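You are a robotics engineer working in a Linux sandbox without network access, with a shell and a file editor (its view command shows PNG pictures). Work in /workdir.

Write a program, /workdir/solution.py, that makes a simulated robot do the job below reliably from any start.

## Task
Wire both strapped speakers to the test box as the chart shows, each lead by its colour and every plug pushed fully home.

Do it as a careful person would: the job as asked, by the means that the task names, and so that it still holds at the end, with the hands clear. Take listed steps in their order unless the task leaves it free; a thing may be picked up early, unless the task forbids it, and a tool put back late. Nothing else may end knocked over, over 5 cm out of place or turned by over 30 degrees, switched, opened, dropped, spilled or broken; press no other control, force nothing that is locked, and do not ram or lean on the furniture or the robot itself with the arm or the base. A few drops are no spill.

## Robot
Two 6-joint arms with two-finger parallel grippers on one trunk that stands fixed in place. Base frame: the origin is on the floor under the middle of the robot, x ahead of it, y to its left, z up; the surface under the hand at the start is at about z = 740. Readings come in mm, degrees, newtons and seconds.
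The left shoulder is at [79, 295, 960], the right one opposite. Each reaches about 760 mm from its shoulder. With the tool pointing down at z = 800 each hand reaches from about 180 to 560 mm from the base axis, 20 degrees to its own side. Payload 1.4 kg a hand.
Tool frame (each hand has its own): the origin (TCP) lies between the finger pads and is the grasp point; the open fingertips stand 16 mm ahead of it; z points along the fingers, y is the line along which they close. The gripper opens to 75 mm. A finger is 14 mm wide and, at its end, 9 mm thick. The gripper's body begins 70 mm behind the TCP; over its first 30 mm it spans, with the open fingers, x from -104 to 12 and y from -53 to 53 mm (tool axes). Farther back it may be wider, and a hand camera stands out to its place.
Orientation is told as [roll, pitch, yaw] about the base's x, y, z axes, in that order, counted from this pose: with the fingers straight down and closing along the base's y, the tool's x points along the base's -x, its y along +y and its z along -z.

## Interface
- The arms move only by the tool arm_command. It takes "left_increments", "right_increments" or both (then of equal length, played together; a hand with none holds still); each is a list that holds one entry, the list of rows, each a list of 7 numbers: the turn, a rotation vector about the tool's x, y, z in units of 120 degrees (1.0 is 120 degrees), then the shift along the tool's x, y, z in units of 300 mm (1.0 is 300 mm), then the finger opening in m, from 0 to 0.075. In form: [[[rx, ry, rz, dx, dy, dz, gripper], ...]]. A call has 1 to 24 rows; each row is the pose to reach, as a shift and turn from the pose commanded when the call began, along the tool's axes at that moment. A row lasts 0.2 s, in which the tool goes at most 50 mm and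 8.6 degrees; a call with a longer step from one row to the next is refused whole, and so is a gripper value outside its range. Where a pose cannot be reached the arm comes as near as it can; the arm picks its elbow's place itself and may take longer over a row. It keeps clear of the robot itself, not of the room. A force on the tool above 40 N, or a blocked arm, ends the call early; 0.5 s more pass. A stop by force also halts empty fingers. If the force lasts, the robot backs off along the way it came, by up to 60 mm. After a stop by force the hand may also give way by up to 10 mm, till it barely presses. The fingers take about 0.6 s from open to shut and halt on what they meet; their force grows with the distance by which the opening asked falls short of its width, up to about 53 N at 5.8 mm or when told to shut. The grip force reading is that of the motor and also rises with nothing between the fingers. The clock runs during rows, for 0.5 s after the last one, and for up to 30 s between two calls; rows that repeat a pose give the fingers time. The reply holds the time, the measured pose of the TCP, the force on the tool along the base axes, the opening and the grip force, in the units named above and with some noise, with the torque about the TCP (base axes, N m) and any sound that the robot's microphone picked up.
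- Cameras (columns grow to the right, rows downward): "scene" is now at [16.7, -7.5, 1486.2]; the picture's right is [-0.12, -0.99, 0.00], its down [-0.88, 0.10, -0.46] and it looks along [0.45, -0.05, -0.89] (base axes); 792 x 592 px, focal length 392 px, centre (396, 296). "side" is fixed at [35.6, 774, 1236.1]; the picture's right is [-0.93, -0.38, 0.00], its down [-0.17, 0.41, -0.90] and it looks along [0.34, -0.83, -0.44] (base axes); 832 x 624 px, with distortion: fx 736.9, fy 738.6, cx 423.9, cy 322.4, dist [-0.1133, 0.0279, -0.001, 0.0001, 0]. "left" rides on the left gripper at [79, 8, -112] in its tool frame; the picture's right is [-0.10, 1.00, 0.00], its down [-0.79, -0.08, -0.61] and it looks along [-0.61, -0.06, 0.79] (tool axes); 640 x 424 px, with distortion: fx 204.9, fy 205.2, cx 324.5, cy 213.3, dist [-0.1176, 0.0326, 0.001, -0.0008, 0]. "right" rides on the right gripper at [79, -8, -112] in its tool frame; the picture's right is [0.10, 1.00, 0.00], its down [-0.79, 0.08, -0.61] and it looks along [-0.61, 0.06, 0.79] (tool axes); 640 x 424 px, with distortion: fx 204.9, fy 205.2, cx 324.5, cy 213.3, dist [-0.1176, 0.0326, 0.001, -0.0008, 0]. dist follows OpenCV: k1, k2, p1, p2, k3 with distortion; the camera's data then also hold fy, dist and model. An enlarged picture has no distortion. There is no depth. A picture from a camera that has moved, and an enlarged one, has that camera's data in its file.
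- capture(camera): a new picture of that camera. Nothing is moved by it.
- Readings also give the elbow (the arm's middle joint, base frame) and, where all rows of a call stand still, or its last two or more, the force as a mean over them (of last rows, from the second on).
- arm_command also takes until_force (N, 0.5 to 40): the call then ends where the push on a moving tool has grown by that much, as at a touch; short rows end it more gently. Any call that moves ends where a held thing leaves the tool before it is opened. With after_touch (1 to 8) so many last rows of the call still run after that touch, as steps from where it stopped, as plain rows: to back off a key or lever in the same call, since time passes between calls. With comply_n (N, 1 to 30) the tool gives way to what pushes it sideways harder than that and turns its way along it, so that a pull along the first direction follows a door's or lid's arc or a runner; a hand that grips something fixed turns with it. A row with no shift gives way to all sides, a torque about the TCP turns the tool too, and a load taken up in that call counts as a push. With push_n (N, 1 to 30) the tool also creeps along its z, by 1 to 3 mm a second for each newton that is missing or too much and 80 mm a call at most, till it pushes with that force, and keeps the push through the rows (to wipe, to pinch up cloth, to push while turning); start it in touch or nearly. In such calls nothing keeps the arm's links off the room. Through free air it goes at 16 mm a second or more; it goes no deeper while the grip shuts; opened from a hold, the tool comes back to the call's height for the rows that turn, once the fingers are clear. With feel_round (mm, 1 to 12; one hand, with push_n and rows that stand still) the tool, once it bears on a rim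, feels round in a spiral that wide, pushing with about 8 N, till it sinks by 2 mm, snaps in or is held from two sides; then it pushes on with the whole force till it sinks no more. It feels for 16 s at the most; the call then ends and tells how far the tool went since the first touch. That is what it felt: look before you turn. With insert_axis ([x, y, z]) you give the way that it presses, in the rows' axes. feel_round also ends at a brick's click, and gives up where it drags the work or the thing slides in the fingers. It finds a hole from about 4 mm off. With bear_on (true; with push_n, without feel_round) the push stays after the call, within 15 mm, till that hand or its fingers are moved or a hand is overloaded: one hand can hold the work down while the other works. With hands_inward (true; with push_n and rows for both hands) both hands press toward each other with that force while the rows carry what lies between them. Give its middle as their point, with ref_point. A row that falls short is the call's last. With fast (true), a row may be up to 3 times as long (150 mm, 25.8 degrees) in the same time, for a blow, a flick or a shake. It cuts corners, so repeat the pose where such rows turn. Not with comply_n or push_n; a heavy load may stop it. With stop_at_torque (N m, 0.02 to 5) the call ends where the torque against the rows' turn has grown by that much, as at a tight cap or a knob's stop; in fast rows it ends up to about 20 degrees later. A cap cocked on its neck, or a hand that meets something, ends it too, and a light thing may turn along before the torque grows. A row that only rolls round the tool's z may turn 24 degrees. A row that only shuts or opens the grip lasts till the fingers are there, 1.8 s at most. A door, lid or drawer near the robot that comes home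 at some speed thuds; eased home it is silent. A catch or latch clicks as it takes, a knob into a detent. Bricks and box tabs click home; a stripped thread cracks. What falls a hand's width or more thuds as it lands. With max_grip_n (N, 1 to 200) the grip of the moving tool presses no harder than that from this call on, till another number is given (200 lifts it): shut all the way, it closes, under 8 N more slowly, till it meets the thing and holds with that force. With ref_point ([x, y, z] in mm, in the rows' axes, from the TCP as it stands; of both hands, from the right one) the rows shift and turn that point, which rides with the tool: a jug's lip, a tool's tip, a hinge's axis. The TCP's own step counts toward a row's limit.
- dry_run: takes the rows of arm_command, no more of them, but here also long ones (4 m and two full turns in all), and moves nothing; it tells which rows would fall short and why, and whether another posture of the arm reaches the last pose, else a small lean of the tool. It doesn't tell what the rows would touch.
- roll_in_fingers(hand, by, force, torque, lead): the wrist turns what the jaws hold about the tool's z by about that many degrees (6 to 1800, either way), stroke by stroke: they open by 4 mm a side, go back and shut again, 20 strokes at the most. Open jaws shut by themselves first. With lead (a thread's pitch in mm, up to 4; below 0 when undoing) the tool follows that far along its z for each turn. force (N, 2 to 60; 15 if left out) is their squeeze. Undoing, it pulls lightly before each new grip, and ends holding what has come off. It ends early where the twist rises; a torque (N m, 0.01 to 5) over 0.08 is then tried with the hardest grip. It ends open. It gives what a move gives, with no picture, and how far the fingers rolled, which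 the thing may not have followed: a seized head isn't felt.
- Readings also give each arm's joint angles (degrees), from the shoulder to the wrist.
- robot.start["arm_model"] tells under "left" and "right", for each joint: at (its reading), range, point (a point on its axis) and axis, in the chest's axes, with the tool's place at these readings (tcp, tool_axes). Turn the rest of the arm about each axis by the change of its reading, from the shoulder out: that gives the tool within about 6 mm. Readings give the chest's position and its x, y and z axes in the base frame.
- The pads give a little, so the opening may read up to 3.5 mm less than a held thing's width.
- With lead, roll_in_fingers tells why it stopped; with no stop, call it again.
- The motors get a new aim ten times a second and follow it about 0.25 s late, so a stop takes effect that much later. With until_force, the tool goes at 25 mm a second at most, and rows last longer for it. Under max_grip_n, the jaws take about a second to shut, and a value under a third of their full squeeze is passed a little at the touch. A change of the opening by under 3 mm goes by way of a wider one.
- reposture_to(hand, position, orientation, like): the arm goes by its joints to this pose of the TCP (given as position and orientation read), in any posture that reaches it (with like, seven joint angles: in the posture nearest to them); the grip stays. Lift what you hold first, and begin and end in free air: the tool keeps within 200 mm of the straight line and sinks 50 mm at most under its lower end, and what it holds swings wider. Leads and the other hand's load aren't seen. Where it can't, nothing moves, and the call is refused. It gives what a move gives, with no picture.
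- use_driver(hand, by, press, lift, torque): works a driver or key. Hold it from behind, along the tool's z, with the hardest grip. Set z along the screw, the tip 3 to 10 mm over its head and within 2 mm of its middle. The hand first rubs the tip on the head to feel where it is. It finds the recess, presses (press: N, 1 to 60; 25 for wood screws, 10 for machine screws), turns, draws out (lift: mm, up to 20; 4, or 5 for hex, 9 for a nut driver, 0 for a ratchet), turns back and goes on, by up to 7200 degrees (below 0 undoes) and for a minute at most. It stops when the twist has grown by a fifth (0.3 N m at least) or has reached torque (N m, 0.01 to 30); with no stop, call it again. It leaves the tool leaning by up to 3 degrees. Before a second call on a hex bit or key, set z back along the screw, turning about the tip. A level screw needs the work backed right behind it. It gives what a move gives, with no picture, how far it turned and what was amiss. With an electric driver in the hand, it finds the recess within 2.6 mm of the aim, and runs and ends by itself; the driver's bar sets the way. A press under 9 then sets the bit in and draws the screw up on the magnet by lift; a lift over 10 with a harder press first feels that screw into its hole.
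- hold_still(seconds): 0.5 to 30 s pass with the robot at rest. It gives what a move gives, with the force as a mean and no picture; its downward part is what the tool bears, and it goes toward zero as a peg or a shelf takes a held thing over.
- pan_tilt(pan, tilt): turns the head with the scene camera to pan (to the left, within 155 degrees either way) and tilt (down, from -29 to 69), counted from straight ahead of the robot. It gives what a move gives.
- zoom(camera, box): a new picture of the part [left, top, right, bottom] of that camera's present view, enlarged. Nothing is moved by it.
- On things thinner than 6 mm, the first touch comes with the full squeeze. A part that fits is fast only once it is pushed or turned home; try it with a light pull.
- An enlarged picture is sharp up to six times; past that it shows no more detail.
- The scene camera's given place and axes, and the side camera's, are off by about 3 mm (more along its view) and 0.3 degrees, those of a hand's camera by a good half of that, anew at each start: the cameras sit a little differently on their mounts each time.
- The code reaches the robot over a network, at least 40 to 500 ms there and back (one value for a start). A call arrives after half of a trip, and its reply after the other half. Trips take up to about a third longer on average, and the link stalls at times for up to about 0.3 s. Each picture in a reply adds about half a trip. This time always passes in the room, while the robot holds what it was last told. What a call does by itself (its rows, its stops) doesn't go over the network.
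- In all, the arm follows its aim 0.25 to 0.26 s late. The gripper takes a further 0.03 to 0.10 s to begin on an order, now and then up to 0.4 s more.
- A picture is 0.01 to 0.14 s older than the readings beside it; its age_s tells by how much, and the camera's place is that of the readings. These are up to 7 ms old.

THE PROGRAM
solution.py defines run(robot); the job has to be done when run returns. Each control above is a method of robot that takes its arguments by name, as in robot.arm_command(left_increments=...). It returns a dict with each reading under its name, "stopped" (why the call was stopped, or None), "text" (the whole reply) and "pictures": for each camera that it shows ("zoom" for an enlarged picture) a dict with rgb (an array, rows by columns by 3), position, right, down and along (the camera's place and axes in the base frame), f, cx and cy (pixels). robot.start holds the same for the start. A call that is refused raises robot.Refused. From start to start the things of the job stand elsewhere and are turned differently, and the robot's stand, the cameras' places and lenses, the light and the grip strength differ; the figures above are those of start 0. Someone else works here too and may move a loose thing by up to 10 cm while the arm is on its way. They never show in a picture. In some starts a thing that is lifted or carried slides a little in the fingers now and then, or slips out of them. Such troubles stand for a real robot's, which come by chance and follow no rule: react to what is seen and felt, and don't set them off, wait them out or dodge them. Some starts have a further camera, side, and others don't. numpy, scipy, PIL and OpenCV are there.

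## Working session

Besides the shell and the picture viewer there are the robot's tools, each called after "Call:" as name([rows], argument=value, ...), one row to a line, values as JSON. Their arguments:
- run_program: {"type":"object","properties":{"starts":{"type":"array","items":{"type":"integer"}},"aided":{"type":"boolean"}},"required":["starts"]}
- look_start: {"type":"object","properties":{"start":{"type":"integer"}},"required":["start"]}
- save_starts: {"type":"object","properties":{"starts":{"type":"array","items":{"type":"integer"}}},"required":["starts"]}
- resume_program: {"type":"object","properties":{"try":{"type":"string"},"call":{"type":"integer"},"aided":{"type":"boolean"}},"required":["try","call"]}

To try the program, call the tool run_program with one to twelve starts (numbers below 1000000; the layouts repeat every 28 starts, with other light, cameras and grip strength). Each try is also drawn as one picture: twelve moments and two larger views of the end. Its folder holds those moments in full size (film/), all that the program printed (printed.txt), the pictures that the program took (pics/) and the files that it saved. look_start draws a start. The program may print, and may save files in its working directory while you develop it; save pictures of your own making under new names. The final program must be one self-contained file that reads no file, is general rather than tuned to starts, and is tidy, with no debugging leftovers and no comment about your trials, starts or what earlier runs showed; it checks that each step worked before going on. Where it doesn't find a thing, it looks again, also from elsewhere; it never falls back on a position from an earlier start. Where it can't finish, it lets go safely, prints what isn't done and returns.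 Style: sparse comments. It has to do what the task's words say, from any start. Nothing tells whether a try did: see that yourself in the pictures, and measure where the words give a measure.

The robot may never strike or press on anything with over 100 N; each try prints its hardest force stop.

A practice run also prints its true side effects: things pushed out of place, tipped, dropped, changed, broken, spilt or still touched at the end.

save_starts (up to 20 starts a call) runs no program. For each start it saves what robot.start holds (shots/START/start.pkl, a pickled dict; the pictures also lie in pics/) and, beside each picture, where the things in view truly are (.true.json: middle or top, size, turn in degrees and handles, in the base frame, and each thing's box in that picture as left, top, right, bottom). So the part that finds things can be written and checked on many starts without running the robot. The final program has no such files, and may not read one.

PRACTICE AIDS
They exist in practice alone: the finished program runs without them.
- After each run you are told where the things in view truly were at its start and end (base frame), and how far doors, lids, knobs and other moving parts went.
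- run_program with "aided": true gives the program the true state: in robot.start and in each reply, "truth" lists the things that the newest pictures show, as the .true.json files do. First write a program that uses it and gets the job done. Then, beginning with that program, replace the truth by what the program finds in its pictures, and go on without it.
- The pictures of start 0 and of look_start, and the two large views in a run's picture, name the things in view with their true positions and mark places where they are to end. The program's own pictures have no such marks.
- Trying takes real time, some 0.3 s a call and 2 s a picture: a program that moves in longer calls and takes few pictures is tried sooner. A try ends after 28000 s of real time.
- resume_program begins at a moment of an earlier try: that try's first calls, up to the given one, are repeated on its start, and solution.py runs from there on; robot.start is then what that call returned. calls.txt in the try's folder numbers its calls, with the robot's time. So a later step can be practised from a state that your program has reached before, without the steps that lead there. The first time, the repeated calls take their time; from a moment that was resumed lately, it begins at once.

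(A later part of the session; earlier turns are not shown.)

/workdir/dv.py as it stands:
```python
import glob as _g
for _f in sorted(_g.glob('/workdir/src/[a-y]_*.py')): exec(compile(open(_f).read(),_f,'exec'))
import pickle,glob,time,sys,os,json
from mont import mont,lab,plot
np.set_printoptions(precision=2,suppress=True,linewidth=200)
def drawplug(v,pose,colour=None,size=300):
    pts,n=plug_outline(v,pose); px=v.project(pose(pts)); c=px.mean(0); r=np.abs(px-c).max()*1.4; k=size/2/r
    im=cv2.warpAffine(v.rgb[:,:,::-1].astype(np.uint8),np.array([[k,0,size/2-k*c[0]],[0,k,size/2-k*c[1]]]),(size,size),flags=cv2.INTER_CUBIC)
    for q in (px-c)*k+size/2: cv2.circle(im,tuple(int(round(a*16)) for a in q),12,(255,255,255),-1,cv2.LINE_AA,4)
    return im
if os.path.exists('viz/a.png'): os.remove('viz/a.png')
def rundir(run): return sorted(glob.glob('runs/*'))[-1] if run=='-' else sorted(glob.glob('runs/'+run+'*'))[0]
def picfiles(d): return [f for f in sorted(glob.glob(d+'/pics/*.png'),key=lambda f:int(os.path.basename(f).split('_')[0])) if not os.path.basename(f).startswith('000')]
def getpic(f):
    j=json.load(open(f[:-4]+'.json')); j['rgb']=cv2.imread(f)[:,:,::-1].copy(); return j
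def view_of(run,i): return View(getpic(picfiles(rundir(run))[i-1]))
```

```bash
cd /workdir; cat src/b_bench.py src/c_plug.py
```

```text
# ---------------------------------------------------------------- sockets

TABLE_Z = 740.0
SOCKET_HEIGHT = 47.5
DISC_RADIUS = 8.0
SOCKETS = ["teal AUX", "teal DC IN", "LOW", "MID", "HIGH", "5 V", "9 V", "12 V",
           "black AUX", "black DC IN"]
BOX_SOCKETS = np.array([120.0, 75.0, 30.0, -30.0, -75.0, -120.0])
DISC_SIGN = np.array([1, 1, -1, -1, -1, -1, -1, -1, 1, 1])


def disc_contrast(view, centres, axes, rank=2):
    """How well each centre fits a light (first result) or a dark socket disc."""
    grey = view.rgb.mean(2)
    ring = circle(12) @ axes[:, 1:].T
    inner = sample(grey, view.project(centres[..., None, :] + 5.8 * ring))
    outer = sample(grey, view.project(centres[..., None, :] + 10.2 * ring))
    contrast = np.sort((inner - outer) / (inner + outer + 8), -1)
    seen = view.inside(view.project(centres), 3)
    return {1: np.clip(contrast[..., rank], 0, 0.2) * seen,
            -1: np.clip(-contrast[..., -1 - rank], 0, 0.2) * seen}


def fit_disc(view, centre, axes, sign, reach=2.5, least=0.6):
    """Centre and radius of a socket's disc in the given plane, from its rim."""
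    grey = cv2.GaussianBlur(view.rgb.mean(2), (0, 0), 0.7)
    spokes = circle(48)
    shape = np.array([0, 0, DISC_RADIUS, 0, 0], float)
    basis = np.c_[spokes, np.ones(48), spokes[:, 0] ** 2 - spokes[:, 1] ** 2, 2 * spokes.prod(1)]
    for span in (reach, 1.3):
        centre = centre + axes[:, 1:] @ shape[:2]
        shape[:2] = 0
        radii = (basis @ shape)[:, None] + np.arange(-span, span + 0.01, 0.1)
        pixels = view.project(centre + (radii[..., None] * spokes[:, None]) @ axes[:, 1:].T)
        profile = sample(grey, pixels)
        slope = -sign * ndimage.gaussian_filter1d(profile, 2.0, axis=1, order=1)
        best = slope.argmax(1)
        near = np.abs(np.arange(radii.shape[1]) - best[:, None]) <= 5
        weight = np.maximum(slope - 0.5 * slope.max(1, keepdims=True), 1e-6) * near
        found = (weight * radii).sum(1) / weight.sum(1)
        strength = slope.max(1) / (profile.mean(1) + 5)
        usable = (strength > max(0.012, 0.4 * np.percentile(strength, 75))) & view.inside(pixels).all(1)
        usable &= (best > 0) & (best < radii.shape[1] - 1)
        if usable.mean() < least:
            return None
        prior = np.diag([0, 0, 0.1, 0.15, 0.15])
        shape = np.array([0, 0, DISC_RADIUS, 0, 0], float)
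        for scale in (2.0, 1.0, 0.5, 0.3, 0.2, 0.2):
            trust = usable / (1 + ((found - basis @ shape) / scale) ** 2)
            shape = np.linalg.lstsq(np.r_[basis * trust[:, None], prior],
                                    np.r_[found * trust, prior[:, 2] * DISC_RADIUS], rcond=None)[0]
    share = np.mean(usable & (np.abs(found - basis @ shape) < 0.3))
    if share < least or abs(shape[2] / DISC_RADIUS - 1) > 0.2:
        return None
    return centre + axes[:, 1:] @ shape[:2], shape[2] + shape[3]


@dataclass
class Bench:
    """The row of devices: origin amid the box's sockets, x into their fronts."""
    pose: Pose
    along: np.ndarray

    def socket(self, index):
        return self.pose([0, self.along[index], 0])

    def sockets(self):
        return self.pose(np.outer(self.along, [0, 1, 0]))


def find_bench(view):
    """Find the box by its row of six dark discs, then a pair of light ones on each side."""
    level = TABLE_Z + SOCKET_HEIGHT
    xs, ys = np.arange(380.0, 660.0), np.arange(-520.0, 521.0)
    score = disc_contrast(view, grid(xs, ys, level), np.eye(3), rank=3)
    score = {sign: ndimage.maximum_filter(s, 3) + s for sign, s in score.items()}
    best = (0.0,)
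    for yaw in np.arange(-20, 20.1, 0.5):
        steps = np.outer(BOX_SOCKETS, frame(yaw)[:2, 1]).round().astype(int)
        total = sum(np.roll(score[-1], -step, (0, 1)) for step in steps)
        if total.max() > best[0]:
            best = (total.max(), yaw, np.unravel_index(total.argmax(), total.shape))
    if best[0] < 0.7:
        return None
    pose = Pose([xs[best[2][0]], ys[best[2][1]], level], frame(best[1]))
    light = ndimage.maximum_filter(score[1], (9, 1))
    pairs = []
    for side in (1, -1):
        offsets = side * np.arange(170.0, 420.0)
        places = pose(np.outer(offsets, [0, 1, 0]))
        line = sample(light.astype(np.float32), np.c_[places[:, 1] - ys[0], places[:, 0] - xs[0]])
        line = ndimage.uniform_filter1d(line, 3)
        value, start, gap = max((np.sqrt(line[i] * line[i + gap]), i, gap)
                                for gap in range(48, 70) for i in range(len(line) - gap))
        if value < 0.06:
            return None
        pairs.append(sorted(offsets[[start, start + gap]], reverse=True))
    return Bench(pose, np.r_[pairs[0], BOX_SOCKETS, pairs[1]])


def refine_bench(bench, views):
    """Fit the row to the discs' rims in enlarged pictures. Also returns how far off the camera's place is."""
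    found = {}
    for view, index in itertools.product(views, range(len(SOCKETS))):
        guess = bench.socket(index)
        if index in found or not view.inside(view.project(guess), 25):
            continue
        near = guess + grid(0, np.arange(-6, 6.1), np.arange(-9, 9.1)).reshape(-1, 3) @ bench.pose.R.T
        score = disc_contrast(view, near, bench.pose.R)[DISC_SIGN[index]]
        if score.max() < 0.03:
            continue
        disc = fit_disc(view, np.average(near, 0, score ** 4), bench.pose.R, DISC_SIGN[index])
        if disc:
            ray = disc[0] - view.pose.p
            found[index] = view.pose.p + ray * (guess[2] - view.pose.p[2]) / ray[2]
    box = [i for i in found if DISC_SIGN[i] < 0]
    if len(box) < 3 or len(found) < 7:
        return None
    points = np.array(list(found.values()))
    slope, offset = np.polyfit(points[:, 1], points[:, 0], 1)
    pose = Pose([offset, 0, points[0, 2]], frame(-np.degrees(np.arctan(slope))))
    places = {i: pose.inverse()(p)[1] for i, p in found.items()}
    scale, middle = np.polyfit(bench.along[box], [places[i] for i in box], 1)
    along = bench.along.copy()
    for i in set(found) - set(box):
        along[i] = (places[i] - middle) / scale
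    origin = pose([0, middle, 0])
    return Bench(Pose(origin, pose.R), along), (views[0].pose.p - origin) * (1 / scale - 1)


def match_sockets(view, bench, reach):
    """Indices and pixels of the sockets in a hand's picture, whose pose is off by up to reach."""
    ys, zs = np.arange(-420.0, 420.0, 1.5), np.arange(-reach - 15.0, reach + 15.1, 1.5)
    plane = grid(0, ys, zs)
    score = disc_contrast(view, bench.pose(plane), bench.pose.R)
    peaks = []
    for sign, values in score.items():
        labels, count = ndimage.label(ndimage.binary_dilation(values > 0.05))
        peaks += [(sign, *plane[tuple(np.round(c).astype(int))][1:])
                  for c in ndimage.center_of_mass(values ** 2, labels, range(1, count + 1))]
    discs = [(sign, fit_disc(view, bench.pose([0, y, z]), bench.pose.R, sign)) for sign, y, z in peaks[:40]]
    discs = [(sign, *disc) for sign, disc in discs if disc]
    if not discs:
        return []
    signs = np.array([d[0] for d in discs])
    places = bench.pose.inverse()(np.array([d[1] for d in discs]))[:, 1:]
    foot = bench.pose.inverse()(view.pose.p)
    slack = reach * (1 + ((bench.along - foot[1]) / foot[0]) ** 2 * 0.6)
    offsets = places[None] - np.c_[bench.along, np.zeros(len(SOCKETS))][:, None]
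    allowed = (DISC_SIGN[:, None] == signs) & (np.linalg.norm(offsets, axis=2) < slack[:, None])
    candidates = list(zip(*np.nonzero(allowed)))

    # To first order a wrong camera pose bends the row like this; keep the largest set that agrees.
    u = (bench.along - foot[1]) / foot[0]
    zero = np.zeros_like(u)
    bend = np.stack([np.c_[u ** 0, zero, 0.7 * u, zero, 0.7 * u * u],
                     np.c_[zero, u ** 0, zero, 0.7 * u, zero]], 1) * reach / 2
    best = (-np.inf, [])
    for seed in itertools.chain(itertools.combinations(candidates, 1), itertools.combinations(candidates, 2)):
        chosen = list(seed)
        if len({i for i, _ in chosen}) < len(chosen) or len({j for _, j in chosen}) < len(chosen):
            continue
        while True:
            rows = np.concatenate([bend[i] / (1 + u[i] ** 2) for i, _ in chosen])
            seen = np.concatenate([offsets[i, j] / (1 + u[i] ** 2) for i, j in chosen])
            spread = np.linalg.inv(rows.T @ rows + np.eye(5))
            state = spread @ rows.T @ seen
            cost = np.sum((rows @ state - seen) ** 2) + state @ state
            best = max(best, (10 * len(chosen) - cost, list(chosen)))
            misses = []
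            for i, j in candidates:
                if all(i != a and j != b for a, b in chosen):
                    miss = offsets[i, j] - bend[i] @ state
                    room = bend[i] @ spread @ bend[i].T + np.eye(2) * (1 + u[i] ** 2) ** 2
                    misses.append((miss @ np.linalg.solve(room, miss), i, j))
            if not misses or min(misses)[0] > 10:
                break
            chosen.append(min(misses)[1:])
    return [(i, view.project(discs[j][1])) for i, j in best[1]]


# ---------------------------------------------------------------- plugs

# Hue, its tolerance and the least saturation of each lead's colour.
COLOURS = {"red": (3, 13, 0.45), "yellow": (46, 9, 0.58), "green": (130, 28, 0.34), "blue": (223, 16, 0.42)}
BODY = np.array([14.0, 7.0, 7.0])
BODY_ROUNDING = 3.0
SLEEVE = [(-14.0, 4.4), (-24.0, 2.8)]
AUDIO_PIN, POWER_PIN = 14.0, 10.0
CHART_DOTS = np.array([0, 0.11, 0.25, 0.35, 0.45, 0.55, 0.65, 0.75, 0.89, 1])
CHART_WIDTH = 350.0


def colour_mask(rgb, colour):
    hue, tolerance, saturation = COLOURS[colour]
    hsv = cv2.cvtColor(np.asarray(rgb, np.float32).reshape(-1, 1, 3), cv2.COLOR_RGB2HSV).reshape(rgb.shape)
    return ((np.abs(wrap(hsv[..., 0] - hue)) < tolerance) & (hsv[..., 1] > saturation)
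            & (hsv[..., 1] * hsv[..., 2] > 12))


def read_chart(view, distance):
    """The colour of each wired socket, from the chart's row of ten dots."""
    rgb = cv2.GaussianBlur(view.rgb, (0, 0), 1.0)
    width = CHART_WIDTH * view.f[0] / distance
    dots = []
    for colour in COLOURS:
        depth = cv2.distanceTransform(colour_mask(rgb, colour).astype(np.uint8), cv2.DIST_L2, 5)
        peaks = (depth == ndimage.maximum_filter(depth, int(width / 15))) & (abs(depth / width - 0.023) < 0.011)
        labels, count = ndimage.label(ndimage.binary_dilation(peaks, iterations=3))
        dots += [(c[1], c[0], colour) for c in ndimage.center_of_mass(peaks, labels, range(1, count + 1))]
    dots.sort()
    places = np.array([dot[:2] for dot in dots])
    for first, last in itertools.combinations(places, 2):
        misses = np.linalg.norm((first + np.outer(CHART_DOTS, last - first))[:, None] - places, axis=2)
        chart = {i: dots[row.argmin()][2] for i, row in enumerate(misses) if row.min() < 0.025 * width}
        if sorted(chart.values()) == sorted(2 * list(COLOURS)) and all(i in chart for i in np.nonzero(DISC_SIGN > 0)[0]):
            return chart
    return None


def lead_masks(view):
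    """For each lead a mask of two layers: where it shows, and where another lead may hide it."""
    rgb = cv2.GaussianBlur(view.rgb, (0, 0), 0.6)
    masks = {colour: colour_mask(rgb, colour).astype(np.uint8) for colour in COLOURS}
    rim = cv2.getStructuringElement(cv2.MORPH_ELLIPSE, (5, 5))
    return {colour: np.dstack([mask, cv2.dilate(sum(masks.values()) - mask, rim) > mask]).astype(np.float32)
            for colour, mask in masks.items()}


def plug_parts():
    """Surface points of a plug's body and of the sleeve behind it; x runs toward the pin."""
    steps = np.radians(np.arange(0, 91, 15))
    corner = np.array([[np.cos(a), np.sin(a) * np.cos(b), np.sin(a) * np.sin(b)] for a in steps for b in steps])
    corner = BODY - BODY_ROUNDING + BODY_ROUNDING * corner
    body = np.concatenate([corner * signs for signs in itertools.product((1, -1), repeat=3)])
    return body, np.concatenate([np.c_[np.full(20, x), r * circle(20)] for x, r in SLEEVE])


PLUG_PARTS = plug_parts()


def plug_outline(view, pose):
    """Points of the plug that lie on its outline in the view, with the outline's normals."""
    hulls = [ConvexHull(view.project(pose(part))) for part in PLUG_PARTS]
    points, normals = [], []
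    for part, hull, other in zip(PLUG_PARTS, hulls, hulls[::-1]):
        loop = np.r_[hull.vertices, hull.vertices[0]]
        run = np.r_[0, np.cumsum(np.linalg.norm(np.diff(hull.points[loop], axis=0), axis=1))]
        at = np.arange(0, run[-1] - 1e-6, hulls[0].area / 120)
        edge = np.searchsorted(run, at, "right") - 1
        share = ((at - run[edge]) / (run[edge + 1] - run[edge]))[:, None]
        places = part[loop[edge]] * (1 - share) + part[loop[edge + 1]] * share
        along = unit(hull.points[loop[edge + 1]] - hull.points[loop[edge]])
        outside = (view.project(pose(places)) @ other.equations[:, :2].T + other.equations[:, 2]).max(1)
        keep = (outside > hulls[0].area / 100) & (places[:, 0] > SLEEVE[1][0] + 0.5)
        points.append(places[keep])
        normals.append(np.c_[along[:, 1], -along[:, 0]][keep])
    return np.concatenate(points), np.concatenate(normals)


def tint(rgb, colour):
    """How strongly each pixel leans toward a colour: 0 for grey, 1 for the pure hue."""
    pure = cv2.cvtColor(np.float32([[[COLOURS[colour][0], 1, 1]]]), cv2.COLOR_HSV2RGB)[0, 0]
    pure -= pure.mean()
    along = rgb @ pure / (pure @ pure)
    across = np.linalg.norm(rgb - rgb.mean(-1, keepdims=True) - along[..., None] * pure, axis=-1)
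    return np.maximum(along - 0.7 * across, 0) / (rgb.max(-1) + 12)


def outline_edges(view, colour, pixels, normals, reach, glare):
    """How far out along each normal the plug's edge lies, and how clear that edge is."""
    steps = np.arange(-reach - 2, reach + 2.01, 0.5)
    lines = pixels[:, None] + steps[:, None] * normals[:, None]
    side = normals[:, None, ::-1] * [1, -1]
    profile = np.mean([sample(view.rgb, lines + k * side) for k in (-1, 0, 1)], 0)
    tints, logs = tint(profile, colour), np.log(profile + 15)
    inner, outer = tints[:, :-8], tints[:, 8:]
    coloured = (np.clip((inner - outer) / (0.5 * inner + 0.05), 0, 1)
                * np.clip(inner / COLOURS[colour][2] * 4 - 1, 0, 1))
    clear = (np.tanh(np.linalg.norm(logs[:, 6:-2] - logs[:, 2:-6], axis=2) / 0.5)
             * np.maximum(coloured, 0.6 * glare[:, None]) * view.inside(lines[:, 8:]))
    best = (clear * np.exp(-0.5 * (steps[4:-4] / reach) ** 2)).argmax(1)
    found = steps[4:-4][best]
    change = np.linalg.norm(np.diff((profile / 255) ** 2.2, axis=1), axis=2) ** 2 + 1e-12
    between = (steps[1:] + steps[:-1]) / 2
    for _ in range(2):
        weight = change * np.exp(-0.5 * ((between - found[:, None]) / 1.3) ** 2)
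        found = (weight * between).sum(1) / weight.sum(1)
    return found, clear[np.arange(len(best)), best]


def fit_plug(view, colour, start, prior, spread, reach=4.0):
    """Fit a plug's outline. spread says how far each of its six freedoms may lie from prior.

    Returns the pose and the share of the outline that was found in place.
    """
    pose = start
    per_mm = view.f[0] / ((pose.p - view.pose.p) @ view.pose.R[:, 2])
    floor = max(0.6, 0.12 * per_mm)
    for span in reach * per_mm * np.array([1, 1, 0.6, 0.4, 0.25, 0.15, 0.1, 0.1]):
        points, normals = plug_outline(view, pose)
        pixels = view.project(pose(points))
        # Seen at a low angle, the plug's top mirrors what lies ahead and loses its colour.
        eye = unit(pose.inverse()(view.pose.p))
        glare = (points[:, 0] > 0) & (points[:, 2] > BODY[2] - 1) & (0 < eye[2] < 0.35)
        offsets, clear = outline_edges(view, colour, pixels, normals, max(span, 2.0), glare)
        found = clear > 0.08
        if found.sum() < 15:
            return pose, 0.0
        slopes = np.stack([((view.project(pose.nudged(0.05 * e)(points)) - pixels) * normals).sum(1) / 0.05
                           for e in np.eye(6)], 1)[found]
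        away = np.r_[(prior.p - pose.p) @ pose.R, turn_vector(pose.R.T @ prior.R)]
        scale = max(span / 3, floor)
        step = np.zeros(6)
        for _ in range(4):
            trust = np.sqrt(clear[found] / (1 + ((offsets[found] - slopes @ step) / scale) ** 2)) / (1.5 * scale)
            step = np.linalg.lstsq(np.r_[slopes * trust[:, None], np.diag(1 / np.array(spread))],
                                   np.r_[offsets[found] * trust, away / spread], rcond=None)[0]
        pose = pose.nudged(step)
    return pose, np.sum(np.abs(offsets[found] - slopes @ step) < 2.2 * floor) / len(points)


def plug_likeness(view, mask, centres, axes):
    """How like a plug the mask looks at each centre, from 0 to 1."""
    def shares(points):
        return np.moveaxis(sample(mask, view.project(centres[:, None] + points @ axes.T)).mean(1), -1, 0)

    across = np.linalg.svd(((centres.mean(0) - view.pose.p) @ axes)[None])[2][1:]
    flat = PLUG_PARTS[0] @ across.T
    hull = ConvexHull(flat)
    rays = circle(20) @ np.linalg.cholesky(np.cov(flat.T)).T
    rim = rays * (-hull.equations[:, 2] / np.maximum(rays @ hull.equations[:, :2].T, 1e-9)).min(1)[:, None]
    body = shares(np.r_[rim - 1.8 * unit(rim), 0.4 * rim[::4]] @ across)
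    around = shares((rim + 2.2 * unit(rim)) @ across)
    sleeve = shares(np.r_[grid([-16, -19, -22], [-2, 2], 0).reshape(-1, 3), grid([-25, -28, -31], 0, 0)])
    return ((body[0] + 0.8 * body[1]) ** 2 * np.minimum(body[0] / 0.55, 1) * (1 - 0.7 * around[0])
            * (0.3 + 0.7 * sleeve[0] + 0.45 * sleeve[1]))


def level_plugs(view, mask, xs, ys, z=TABLE_Z + BODY[2], yaws=range(0, 360, 10)):
    """Likeness and pose of each plug that lies level at height z, the likeliest first."""
    plane = grid(xs, ys, z)
    pixels = view.project(plane)
    own, hidden = np.moveaxis(sample(mask, pixels) * view.inside(pixels)[..., None], -1, 0)
    depth = cv2.distanceTransform(np.pad(own + hidden > 0.5, 1).astype(np.uint8), cv2.DIST_L2, 5)[1:-1, 1:-1]
    labels, count = ndimage.label((depth > 4.0) & (ndimage.uniform_filter(own, 15) > 0.35))
    plugs = []
    for label in np.argsort(-np.bincount(labels.ravel())[1:])[:10] + 1:
        centres = plane[labels == label]
        centres = centres[::1 + len(centres) // 700]
        scores = np.array([plug_likeness(view, mask, centres, frame(yaw)) for yaw in yaws])
        for _ in range(2):
            way, place = np.unravel_index(scores.argmax(), scores.shape)
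            if scores[way, place] > 0.3:
                plugs.append((scores[way, place], Pose(centres[place], frame(yaws[way]))))
            scores[:, np.linalg.norm(centres - centres[place], axis=1) < 13] = 0
    return sorted(plugs, key=lambda plug: -plug[0])


def fit_cord(view, mask, place):
    """The pose of a cord where it runs nearest to place, or None."""
    poses = [place * Pose([0, y, 0], frame(yaw)) for y in np.arange(-9, 9.1, 0.5) for yaw in range(-20, 21, 5)]
    strip = grid(np.arange(-8, 9, 2), [-4, -1.7, 0, 1.7, 4], -2)
    shares = sample(mask[..., 0], view.project(np.array([pose(strip) for pose in poses]))).mean(1)
    scores = shares @ [-0.3, 0.33, 0.33, 0.33, -0.3] - np.array([place.gap(pose) for pose in poses]) @ [0.025, 0.003]
    note('cord', pstr(place.inverse() * poses[scores.argmax()]), scores.max().round(2))  #dev
    return poses[scores.argmax()] if scores.max() > 0.3 else None


def snared(view, colour, plug):
    """Whether another lead crosses a held plug where the fingers are."""
    across = np.arange(-6, 6.1)
    return sample(lead_masks(view)[colour][..., 1], view.project(plug(grid(-8, across, across)))).mean() > 0.08


def draped(view, plug):
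    """Whether a cord hangs over a held plug's pin: it then shows, near and thick, on both sides."""
    angles = np.radians(np.linspace(55, 115, 60))
    arcs = np.array([plug(np.c_[np.full(60, 16), side * radius * np.sin(angles), -radius * np.cos(angles)])
                     for side in (1, -1) for radius in (27, 33)])
    return any(sample(mask[..., 0], view.project(arcs)).mean(1).min() > 0.05 for mask in lead_masks(view).values())


class Track:
    """A level plug's pose from several sightings, each of which tells little along its line of sight."""

    def __init__(self, pose):
        self.pose, self.doubt = pose, np.diag([6.0, 6.0, 2.5]) ** 2

    def add(self, view, seen):
        ray = unit(seen.p - view.pose.p)
        gain = self.doubt @ np.linalg.inv(self.doubt + 0.3 * np.eye(3) + 25 * np.outer(ray, ray))
        self.pose = Pose(self.pose.p + gain @ (seen.p - self.pose.p), frame(heading(seen.R[:, 0])))
        self.doubt += 0.5 * np.eye(3) - gain @ self.doubt
```

```bash
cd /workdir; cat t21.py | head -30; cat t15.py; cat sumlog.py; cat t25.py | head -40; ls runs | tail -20
```

```text
exec(open('dv.py').read())
L=pickle.load(open('layouts.pkl','rb'))
C={'red':(0,0,255),'green':(0,200,0),'blue':(255,80,0),'yellow':(0,220,255)}
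ims=[]
for n in range(28):
    st=pickle.load(open(f'shots/{n}/start.pkl','rb')); v=View(st['pictures']['scene'])
    P=grid(np.arange(600,130,-2.2),np.arange(480,-480,-2.2),743)
    im=sample(v.rgb,v.project(P))[:,:,::-1].astype(np.uint8).copy()
    for c,p,h in L[n]:
        if h is None: cv2.circle(im,(int((480-p[1])/2.2),int((600-p[0])/2.2)),4,C[c],-1); continue
        a=np.array([(480-p[1])/2.2,(600-p[0])/2.2]); d=np.array([-np.sin(np.radians(h)),-np.cos(np.radians(h))])*7
        cv2.arrowedLine(im,tuple((a-d).astype(int)),tuple((a+d).astype(int)),C[c],2,tipLength=.4)
    cv2.putText(im,str(n),(3,16),0,.6,(255,255,255),2); ims.append(im)
cv2.imwrite('viz/a.png',np.vstack([np.hstack(ims[i:i+4]) for i in range(0,28,4)]))
exec(open('dv.py').read())
def note(*a): pass
def pstr(P): return '(%.0f,%.0f|%.0f)'%(*P.p[:2],heading(P.R[:,0]))
L=pickle.load(open('layouts.pkl','rb'))
class Fake:
    def __init__(s,n): s.start=pickle.load(open(f'shots/{n}/start.pkl','rb'))
    def dry_run(s,**k): return {'text':''}
B={1:(455,46),13:(455,43),17:(455,44),19:(495,-101),21:(545,46),23:(551,101),26:(544,48),3:(445,43),4:(549,45),5:(553,-60),7:(452,-51),8:(504,-59),0:(500,50)}
for n in [int(a) for a in sys.argv[1:]] or B:
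    t0=time.time()
    J=Wiring(Fake(n)); J.bench=Bench(Pose([*B[n],787.5]),np.array([298,242,120,75,30,-30,-75,-120,-250,-310.]))
    J.chart={0: 'green', 1: 'red', 2: 'blue', 4: 'green', 5: 'red', 7: 'yellow', 8: 'blue', 9: 'yellow'}
    J.served={i:J.servers(i) for i in J.chart}
    J.loose={c:[Pose([p[0],p[1],747],frame(h)) for cc,p,h in L[n] if cc==c] for c in COLOURS}; J.seated=set()
    out=[]
    for k in range(20):
        J.ground=Ground(J.bench,J.seated,J.loose,[])
        p=J.choose()
        if not p: break
        g=p.grip; gs='' if g==Grip() else '<t%d r%d s%d o%d a%d x%d h%d>'%(g.tilt,g.roll,g.swing,g.opening,g.aside,g.ahead,g.rise)
        out.append('%s%s %s%s>%s'%(p.colour[0],pstr(p.plug),p.arm.side[0].upper(),gs,p.socket if p.spot is None else pstr(p.spot)))
        J.loose[p.colour]=[x for x in J.loose[p.colour] if x is not p.plug]
        if p.spot: st=wrap(heading(p.spot.p-p.plug([-150,0,0]))-heading(p.spot.R[:,0])); J.loose[p.colour].append(p.spot*Pose(R=frame(.3*st)))
        else: J.seated.add(p.socket)
    print(n,B[n],'%.0fs'%(time.time()-t0),{i:''.join(a.side[0] for a in v) for i,v in J.served.items()},'LEFT' if len(J.seated)<8 else 'ok','\n   ','; '.join(out),flush=True)
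import sys,glob,re
pat=sys.argv[1]; keys=sys.argv[2].split(',') if len(sys.argv)>2 else ['PLAN','TROUBLE','GAP','SLID','END','GIVE','Traceback','Error','REFUSED']
for d in sorted(glob.glob('/workdir/runs/'+pat+'*')):
    print('==',d)
    for l in open(d+'/log.txt'):
        if any(k in l for k in keys):
            l=l.rstrip().replace('Grip(tilt=46, roll=0, swing=0, opening=34, aside=0, ahead=-9, rise=0)','plain')
            l=re.sub(r'Grip\(tilt=(\S+), roll=(\S+), swing=(\S+), opening=(\S+), aside=(\S+), ahead=(\S+), rise=(\S+)\)',r'<t\1 r\2 s\3 o\4 a\5 x\6 h\7>',l)
            l=re.sub(r' +',' ',l).replace('[ ','[').replace(' ]',']').replace('. ',' ').replace('.]',']')
            l=re.sub(r' [rsah]0(?=[ >])','',l)
            if 'PLAN' in l: l=re.sub(r' 747\] ypr\[(\S+) \S+ \S+\]',r'|\1]',l).replace(' None','')
            print(l[:int(sys.argv[3]) if len(sys.argv)>3 else 150])
import re,glob,sys,numpy as np
wrap=lambda a:(a+180)%360-180
rows=[]
for d in sorted(sum([glob.glob('runs/'+p+'*') for p in sys.argv[1:]],[])):
    plan=None
    for l in open(d+'/log.txt'):
        if '] PLAN' in l:
            v=[np.array(x.split(),float) for x in re.findall(r'\[([-\d\. e]+)\]',l.split('PLAN')[1])]
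            ah=float(re.search(r'ahead=([-\d]+)',l).group(1))
            plan=(l.split('PLAN')[1].split()[0],v,ah) if len(v)==4 else None
        elif 'TROUBLE' in l: plan=None
        elif 'SURVEY' in l and plan:
            c,v,ah=plan; plan=None
            P=[tuple(map(float,m)) for m in re.findall(c[0]+r'\((-?\d+),(-?\d+)\|(-?\d+)\)',l)]
            if not P: continue
            p=min(P,key=lambda p:np.hypot(p[0]-v[2][0],p[1]-v[2][1]))
            h=np.radians(v[1][0]); tail=v[0][:2]-150*np.array([np.cos(h),np.sin(h)]); u=v[2][:2]-tail
            strain=wrap(np.degrees(np.arctan2(u[1],u[0]))-v[3][0]); u/=np.linalg.norm(u)
            rows.append((ah,strain,wrap(p[2]-v[3][0]),(np.array(p[:2])-v[2][:2])@u,np.hypot(*(np.array(p[:2])-v[2][:2])),np.linalg.norm(v[2][:2]-v[0][:2])))
R=np.array(rows); B=R[R[:,0]>-30]
print('body: strain>swing(back,move)'); print(' '.join('%d>%d(%d,%d)'%(abs(r[1]),r[2]*np.sign(r[1]+1e-6),r[3],r[5]) for r in B[np.argsort(np.abs(B[:,1]))]))
C=R[R[:,0]<=-30]; print('cord: ahead:strain>swing(miss)'); print(' '.join('%d:%d>%d(%d)'%(r[0],abs(r[1]),r[2]*np.sign(r[1]+1e-6),r[4]) for r in C[np.argsort(-C[:,0])]))
019_start47
019_start49
019_start51
019_start54
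020_start2
020_start57
020_start60
021_start10
021_start12
021_start16
021_start30
021_start59
021_start6
021_start63
021_start69
021_start73
021_start77
021_start85
021_start9
022_start3
```

```bash
cd /workdir; python sumlog.py 021_start59 PLAN,TROUBLE,SURVEY,GIVE,GUESS 170 | cut -c1-190 | head -70
```

```text
== /workdir/runs/021_start59
[53 p14] SURVEY seated [] home [] r(225,157|-102) y(380,-124|75) y(339,-111|76) g(269,-80|102) g(225,-86|102) b(342,79|-114) b(382,62|-114)
[58 p14] PLAN yellow [379.9 -124.2|74.9] right plain 9
[102 p26] SURVEY seated [9] home [9] r(225,157|-102) y(339,-113|73) g(269,-80|102) g(225,-86|102) b(382,62|-114) b(342,79|-114)
[107 p26] PLAN blue [341.7 78.9|-113.8] left plain 2
[151 p38] SURVEY seated [2, 9] home [2, 9] r(225,157|-102) y(339,-113|72) g(269,-80|102) g(225,-86|102) b(382,62|-114)
[152 p38] PLAN yellow [338.6 -112.8|72.4] right plain 7
[197 p50] SURVEY seated [2, 7, 9] home [2, 7, 9] r(225,157|-102) g(265,-78|91) g(225,-86|102) b(382,62|-114)
[201 p50] PLAN blue [382 61.7|-113.9] left <t0 o34 x-2> [289.1 140|75]
[220 p54] TROUBLE the left arm finds no way
[236 p56] SURVEY seated [2, 7, 9] home [2, 7, 9] r(225,157|-102) g(265,-78|91) g(225,-86|102) b(319,98|-125)
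[242 p56] PLAN blue [318.8 97.9|-125.4] left plain [364.1 40|30]
[269 p62] SURVEY seated [2, 7, 9] home [2, 7, 9] r(225,157|-102) r(231,171|57) g(265,-78|91) g(225,-86|102) b(367,37|9)
[293 p62] PLAN red [224.7 157|-101.8] left <t46 o34 x-2 h5> [304.1 120|-75]
[317 p67] TROUBLE another lead hung on the red plug
[321 p69] SURVEY seated [2, 7, 9] home [2, 7, 9] r(220,156|-102) r(222,165|77) g(265,-78|91) g(225,-86|102) b(370,36|-11)
[337 p69] PLAN red [220.2 156.4|-102.1] left plain 1
[360 p74] TROUBLE another lead hung on the red plug
[364 p76] SURVEY seated [2, 7, 9] home [2, 7, 9] r(217,156|-101) g(265,-78|91) g(225,-86|102) b(372,36|-20)
[369 p76] PLAN blue [371.8 36.4|-20.2] right plain 8
[412 p87] SURVEY seated [2, 7, 8, 9] home [2, 7, 8, 9] r(269,32|-94) g(265,-78|91) g(225,-86|102)
[413 p87] PLAN red [269.5 32.2|-94.4] left plain 1
[455 p98] SURVEY seated [1, 2, 7, 8, 9] home [1, 2, 7, 8, 9] g(265,-78|91) g(225,-86|102)
[456 p98] PLAN green [265.2 -77.9|91.2] right plain 4
[502 p111] SURVEY seated [1, 2, 4, 7, 8, 9] home [1, 2, 4, 7, 8, 9] g(222,-79|87)
[517 p111] PLAN green [222.1 -78.7|86.5] right <t23 o34 x-2> [319.1 160|30]
[542 p117] SURVEY seated [1, 2, 4, 7, 8, 9] home [1, 2, 4, 7, 8, 9] g(321,156|71)
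[546 p117] PLAN green [321.4 155.8|71] right plain [334.1 240|75]
[571 p123] SURVEY seated [1, 2, 4, 7, 8, 9] home [1, 2, 4, 7, 8, 9] g(331,180|79)
[575 p123] PLAN green [331.1 180.4|78.7] right <t46 o20 x-34 h0.0> [334.1 260|75]
[604 p127] SURVEY seated [1, 2, 4, 7, 8, 9] home [1, 2, 4, 7, 8, 9] g(322,198|74)
[608 p127] PLAN green [322.2 198.5|73.7] right <t46 o25 x-9> [334.1 260|75]
[635 p134] SURVEY seated [1, 2, 4, 7, 8, 9] home [1, 2, 4, 7, 8, 9] g(325,186|71)
[639 p134] PLAN green [325.1 185.8|70.6] right <t46 o25 x7 h5> [334.1 240|75]
[665 p141] SURVEY seated [1, 2, 4, 7, 8, 9] home [1, 2, 4, 7, 8, 9] g(324,191|71)
[669 p141] PLAN green [324.4 191.1|70.7] right <t46 o25 x-9 h5> [334.1 240|75]
[696 p148] SURVEY seated [1, 2, 4, 7, 8, 9] home [1, 2, 4, 7, 8, 9] g(326,192|70)
[704 p148] PLAN green [325.5 191.7|70] right <t23 o34 x7> [319.1 140|45]
[728 p154] SURVEY seated [1, 2, 4, 7, 8, 9] home [1, 2, 4, 7, 8, 9] g(319,140|40)
[733 p154] PLAN green [319.1 139.8|40.4] right plain [319.1 200|45]
[756 p160] SURVEY seated [1, 2, 4, 7, 8, 9] home [1, 2, 4, 7, 8, 9] g(321,198|57)
[758 p160] PLAN green [320.6 198.5|57.4] left <t46 o25 x-9> 0
[801 p171] SURVEY seated [0, 1, 2, 4, 7, 8, 9] home [0, 1, 2, 4, 7, 8, 9]
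[817 p175] SURVEY seated [0, 1, 2, 4, 7, 8, 9] home [0, 1, 2, 4, 7, 8, 9] r(175,162|-107)
[900 p175] PLAN red [175.4 161.6|-106.6] left <t0 s180 o20 x-346 h0.0> [244.1 160|-90]
[929 p179] SURVEY seated [0, 1, 2, 4, 7, 8, 9] home [0, 1, 2, 4, 7, 8, 9]
[945 p183] SURVEY seated [0, 1, 2, 4, 7, 8, 9] home [0, 1, 2, 4, 7, 8, 9] r(177,172|-90)
[1038 p183] PLAN red [176.7 172.1|-90.2] left <t46 o20 x-346 h0.0> [244.1 100|-90]
[1041 p184] TROUBLE the left arm's joints don't go that far
[1045 p186] SURVEY seated [0, 1, 2, 4, 7, 8, 9] home [0, 1, 2, 4, 7, 8, 9]
[1061 p190] SURVEY seated [0, 1, 2, 4, 7, 8, 9] home [0, 1, 2, 4, 7, 8, 9] r(178,172|-90)
```

```bash
cd /workdir; ls -la runs/022_start3 | head -20; tail -3 runs/022_start3/log.txt | cut -c1-200; python t21.py; cat dv.py; cat build.py
```

```text
total 1484
drwxr-xr-x  4 agent agent   4096 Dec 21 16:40 .
drwxr-xr-x 63 agent agent   4096 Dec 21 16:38 ..
-rw-r--r--  1 agent agent   4517 Jan  1  1970 calls.txt
drwxr-xr-x  2 agent agent   4096 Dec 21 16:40 film
-rw-r--r--  1 agent agent 929714 Jan  1  1970 film.png
-rw-r--r--  1 agent agent   2565 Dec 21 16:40 log.txt
drwxr-xr-x  2 agent agent   4096 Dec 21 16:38 pics
-rw-r--r--  1 agent agent      0 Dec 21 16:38 printed.txt
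-rw-r--r--  1 agent agent 473115 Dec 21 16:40 rec.pkl
-rw-r--r--  1 agent agent  85265 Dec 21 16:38 solution.py
[239 p0] y -100 t-18 r  0   0    0    0    -    -    -    -    -  160  190  245j   - 
[247 p0] y -100 t 54 r  0   -  210  220  225  230    0    0    0    0    -    -    - 
[247 p0] END real 75 cpu 3 sim None
import glob as _g
for _f in sorted(_g.glob('/workdir/src/[a-y]_*.py')): exec(compile(open(_f).read(),_f,'exec'))
import pickle,glob,time,sys,os,json
from mont import mont,lab,plot
np.set_printoptions(precision=2,suppress=True,linewidth=200)
def drawplug(v,pose,colour=None,size=300):
    pts,n=plug_outline(v,pose); px=v.project(pose(pts)); c=px.mean(0); r=np.abs(px-c).max()*1.4; k=size/2/r
    im=cv2.warpAffine(v.rgb[:,:,::-1].astype(np.uint8),np.array([[k,0,size/2-k*c[0]],[0,k,size/2-k*c[1]]]),(size,size),flags=cv2.INTER_CUBIC)
    for q in (px-c)*k+size/2: cv2.circle(im,tuple(int(round(a*16)) for a in q),12,(255,255,255),-1,cv2.LINE_AA,4)
    return im
if os.path.exists('viz/a.png'): os.remove('viz/a.png')
def rundir(run): return sorted(glob.glob('runs/*'))[-1] if run=='-' else sorted(glob.glob('runs/'+run+'*'))[0]
def picfiles(d): return [f for f in sorted(glob.glob(d+'/pics/*.png'),key=lambda f:int(os.path.basename(f).split('_')[0])) if not os.path.basename(f).startswith('000')]
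def getpic(f):
    j=json.load(open(f[:-4]+'.json')); j['rgb']=cv2.imread(f)[:,:,::-1].copy(); return j
def view_of(run,i): return View(getpic(picfiles(rundir(run))[i-1]))
import sys,glob
mode=sys.argv[1]
t=''.join(open(f).read() for f in sorted(glob.glob('/workdir/src/[a-y]_*.py')))
if mode=='final':
    t=''.join(l for l in t.splitlines(True) if not l.rstrip().endswith('#dev')).rstrip()+'\n'
else:
    t+=open('/workdir/src/z_dev.py').read()
    if mode!='dev': t+=open(f'/workdir/exp/{mode}.py').read()
compile(t,'s','exec')
open('/workdir/solution.py','w').write(t); print(len(t.splitlines()),'lines')
```

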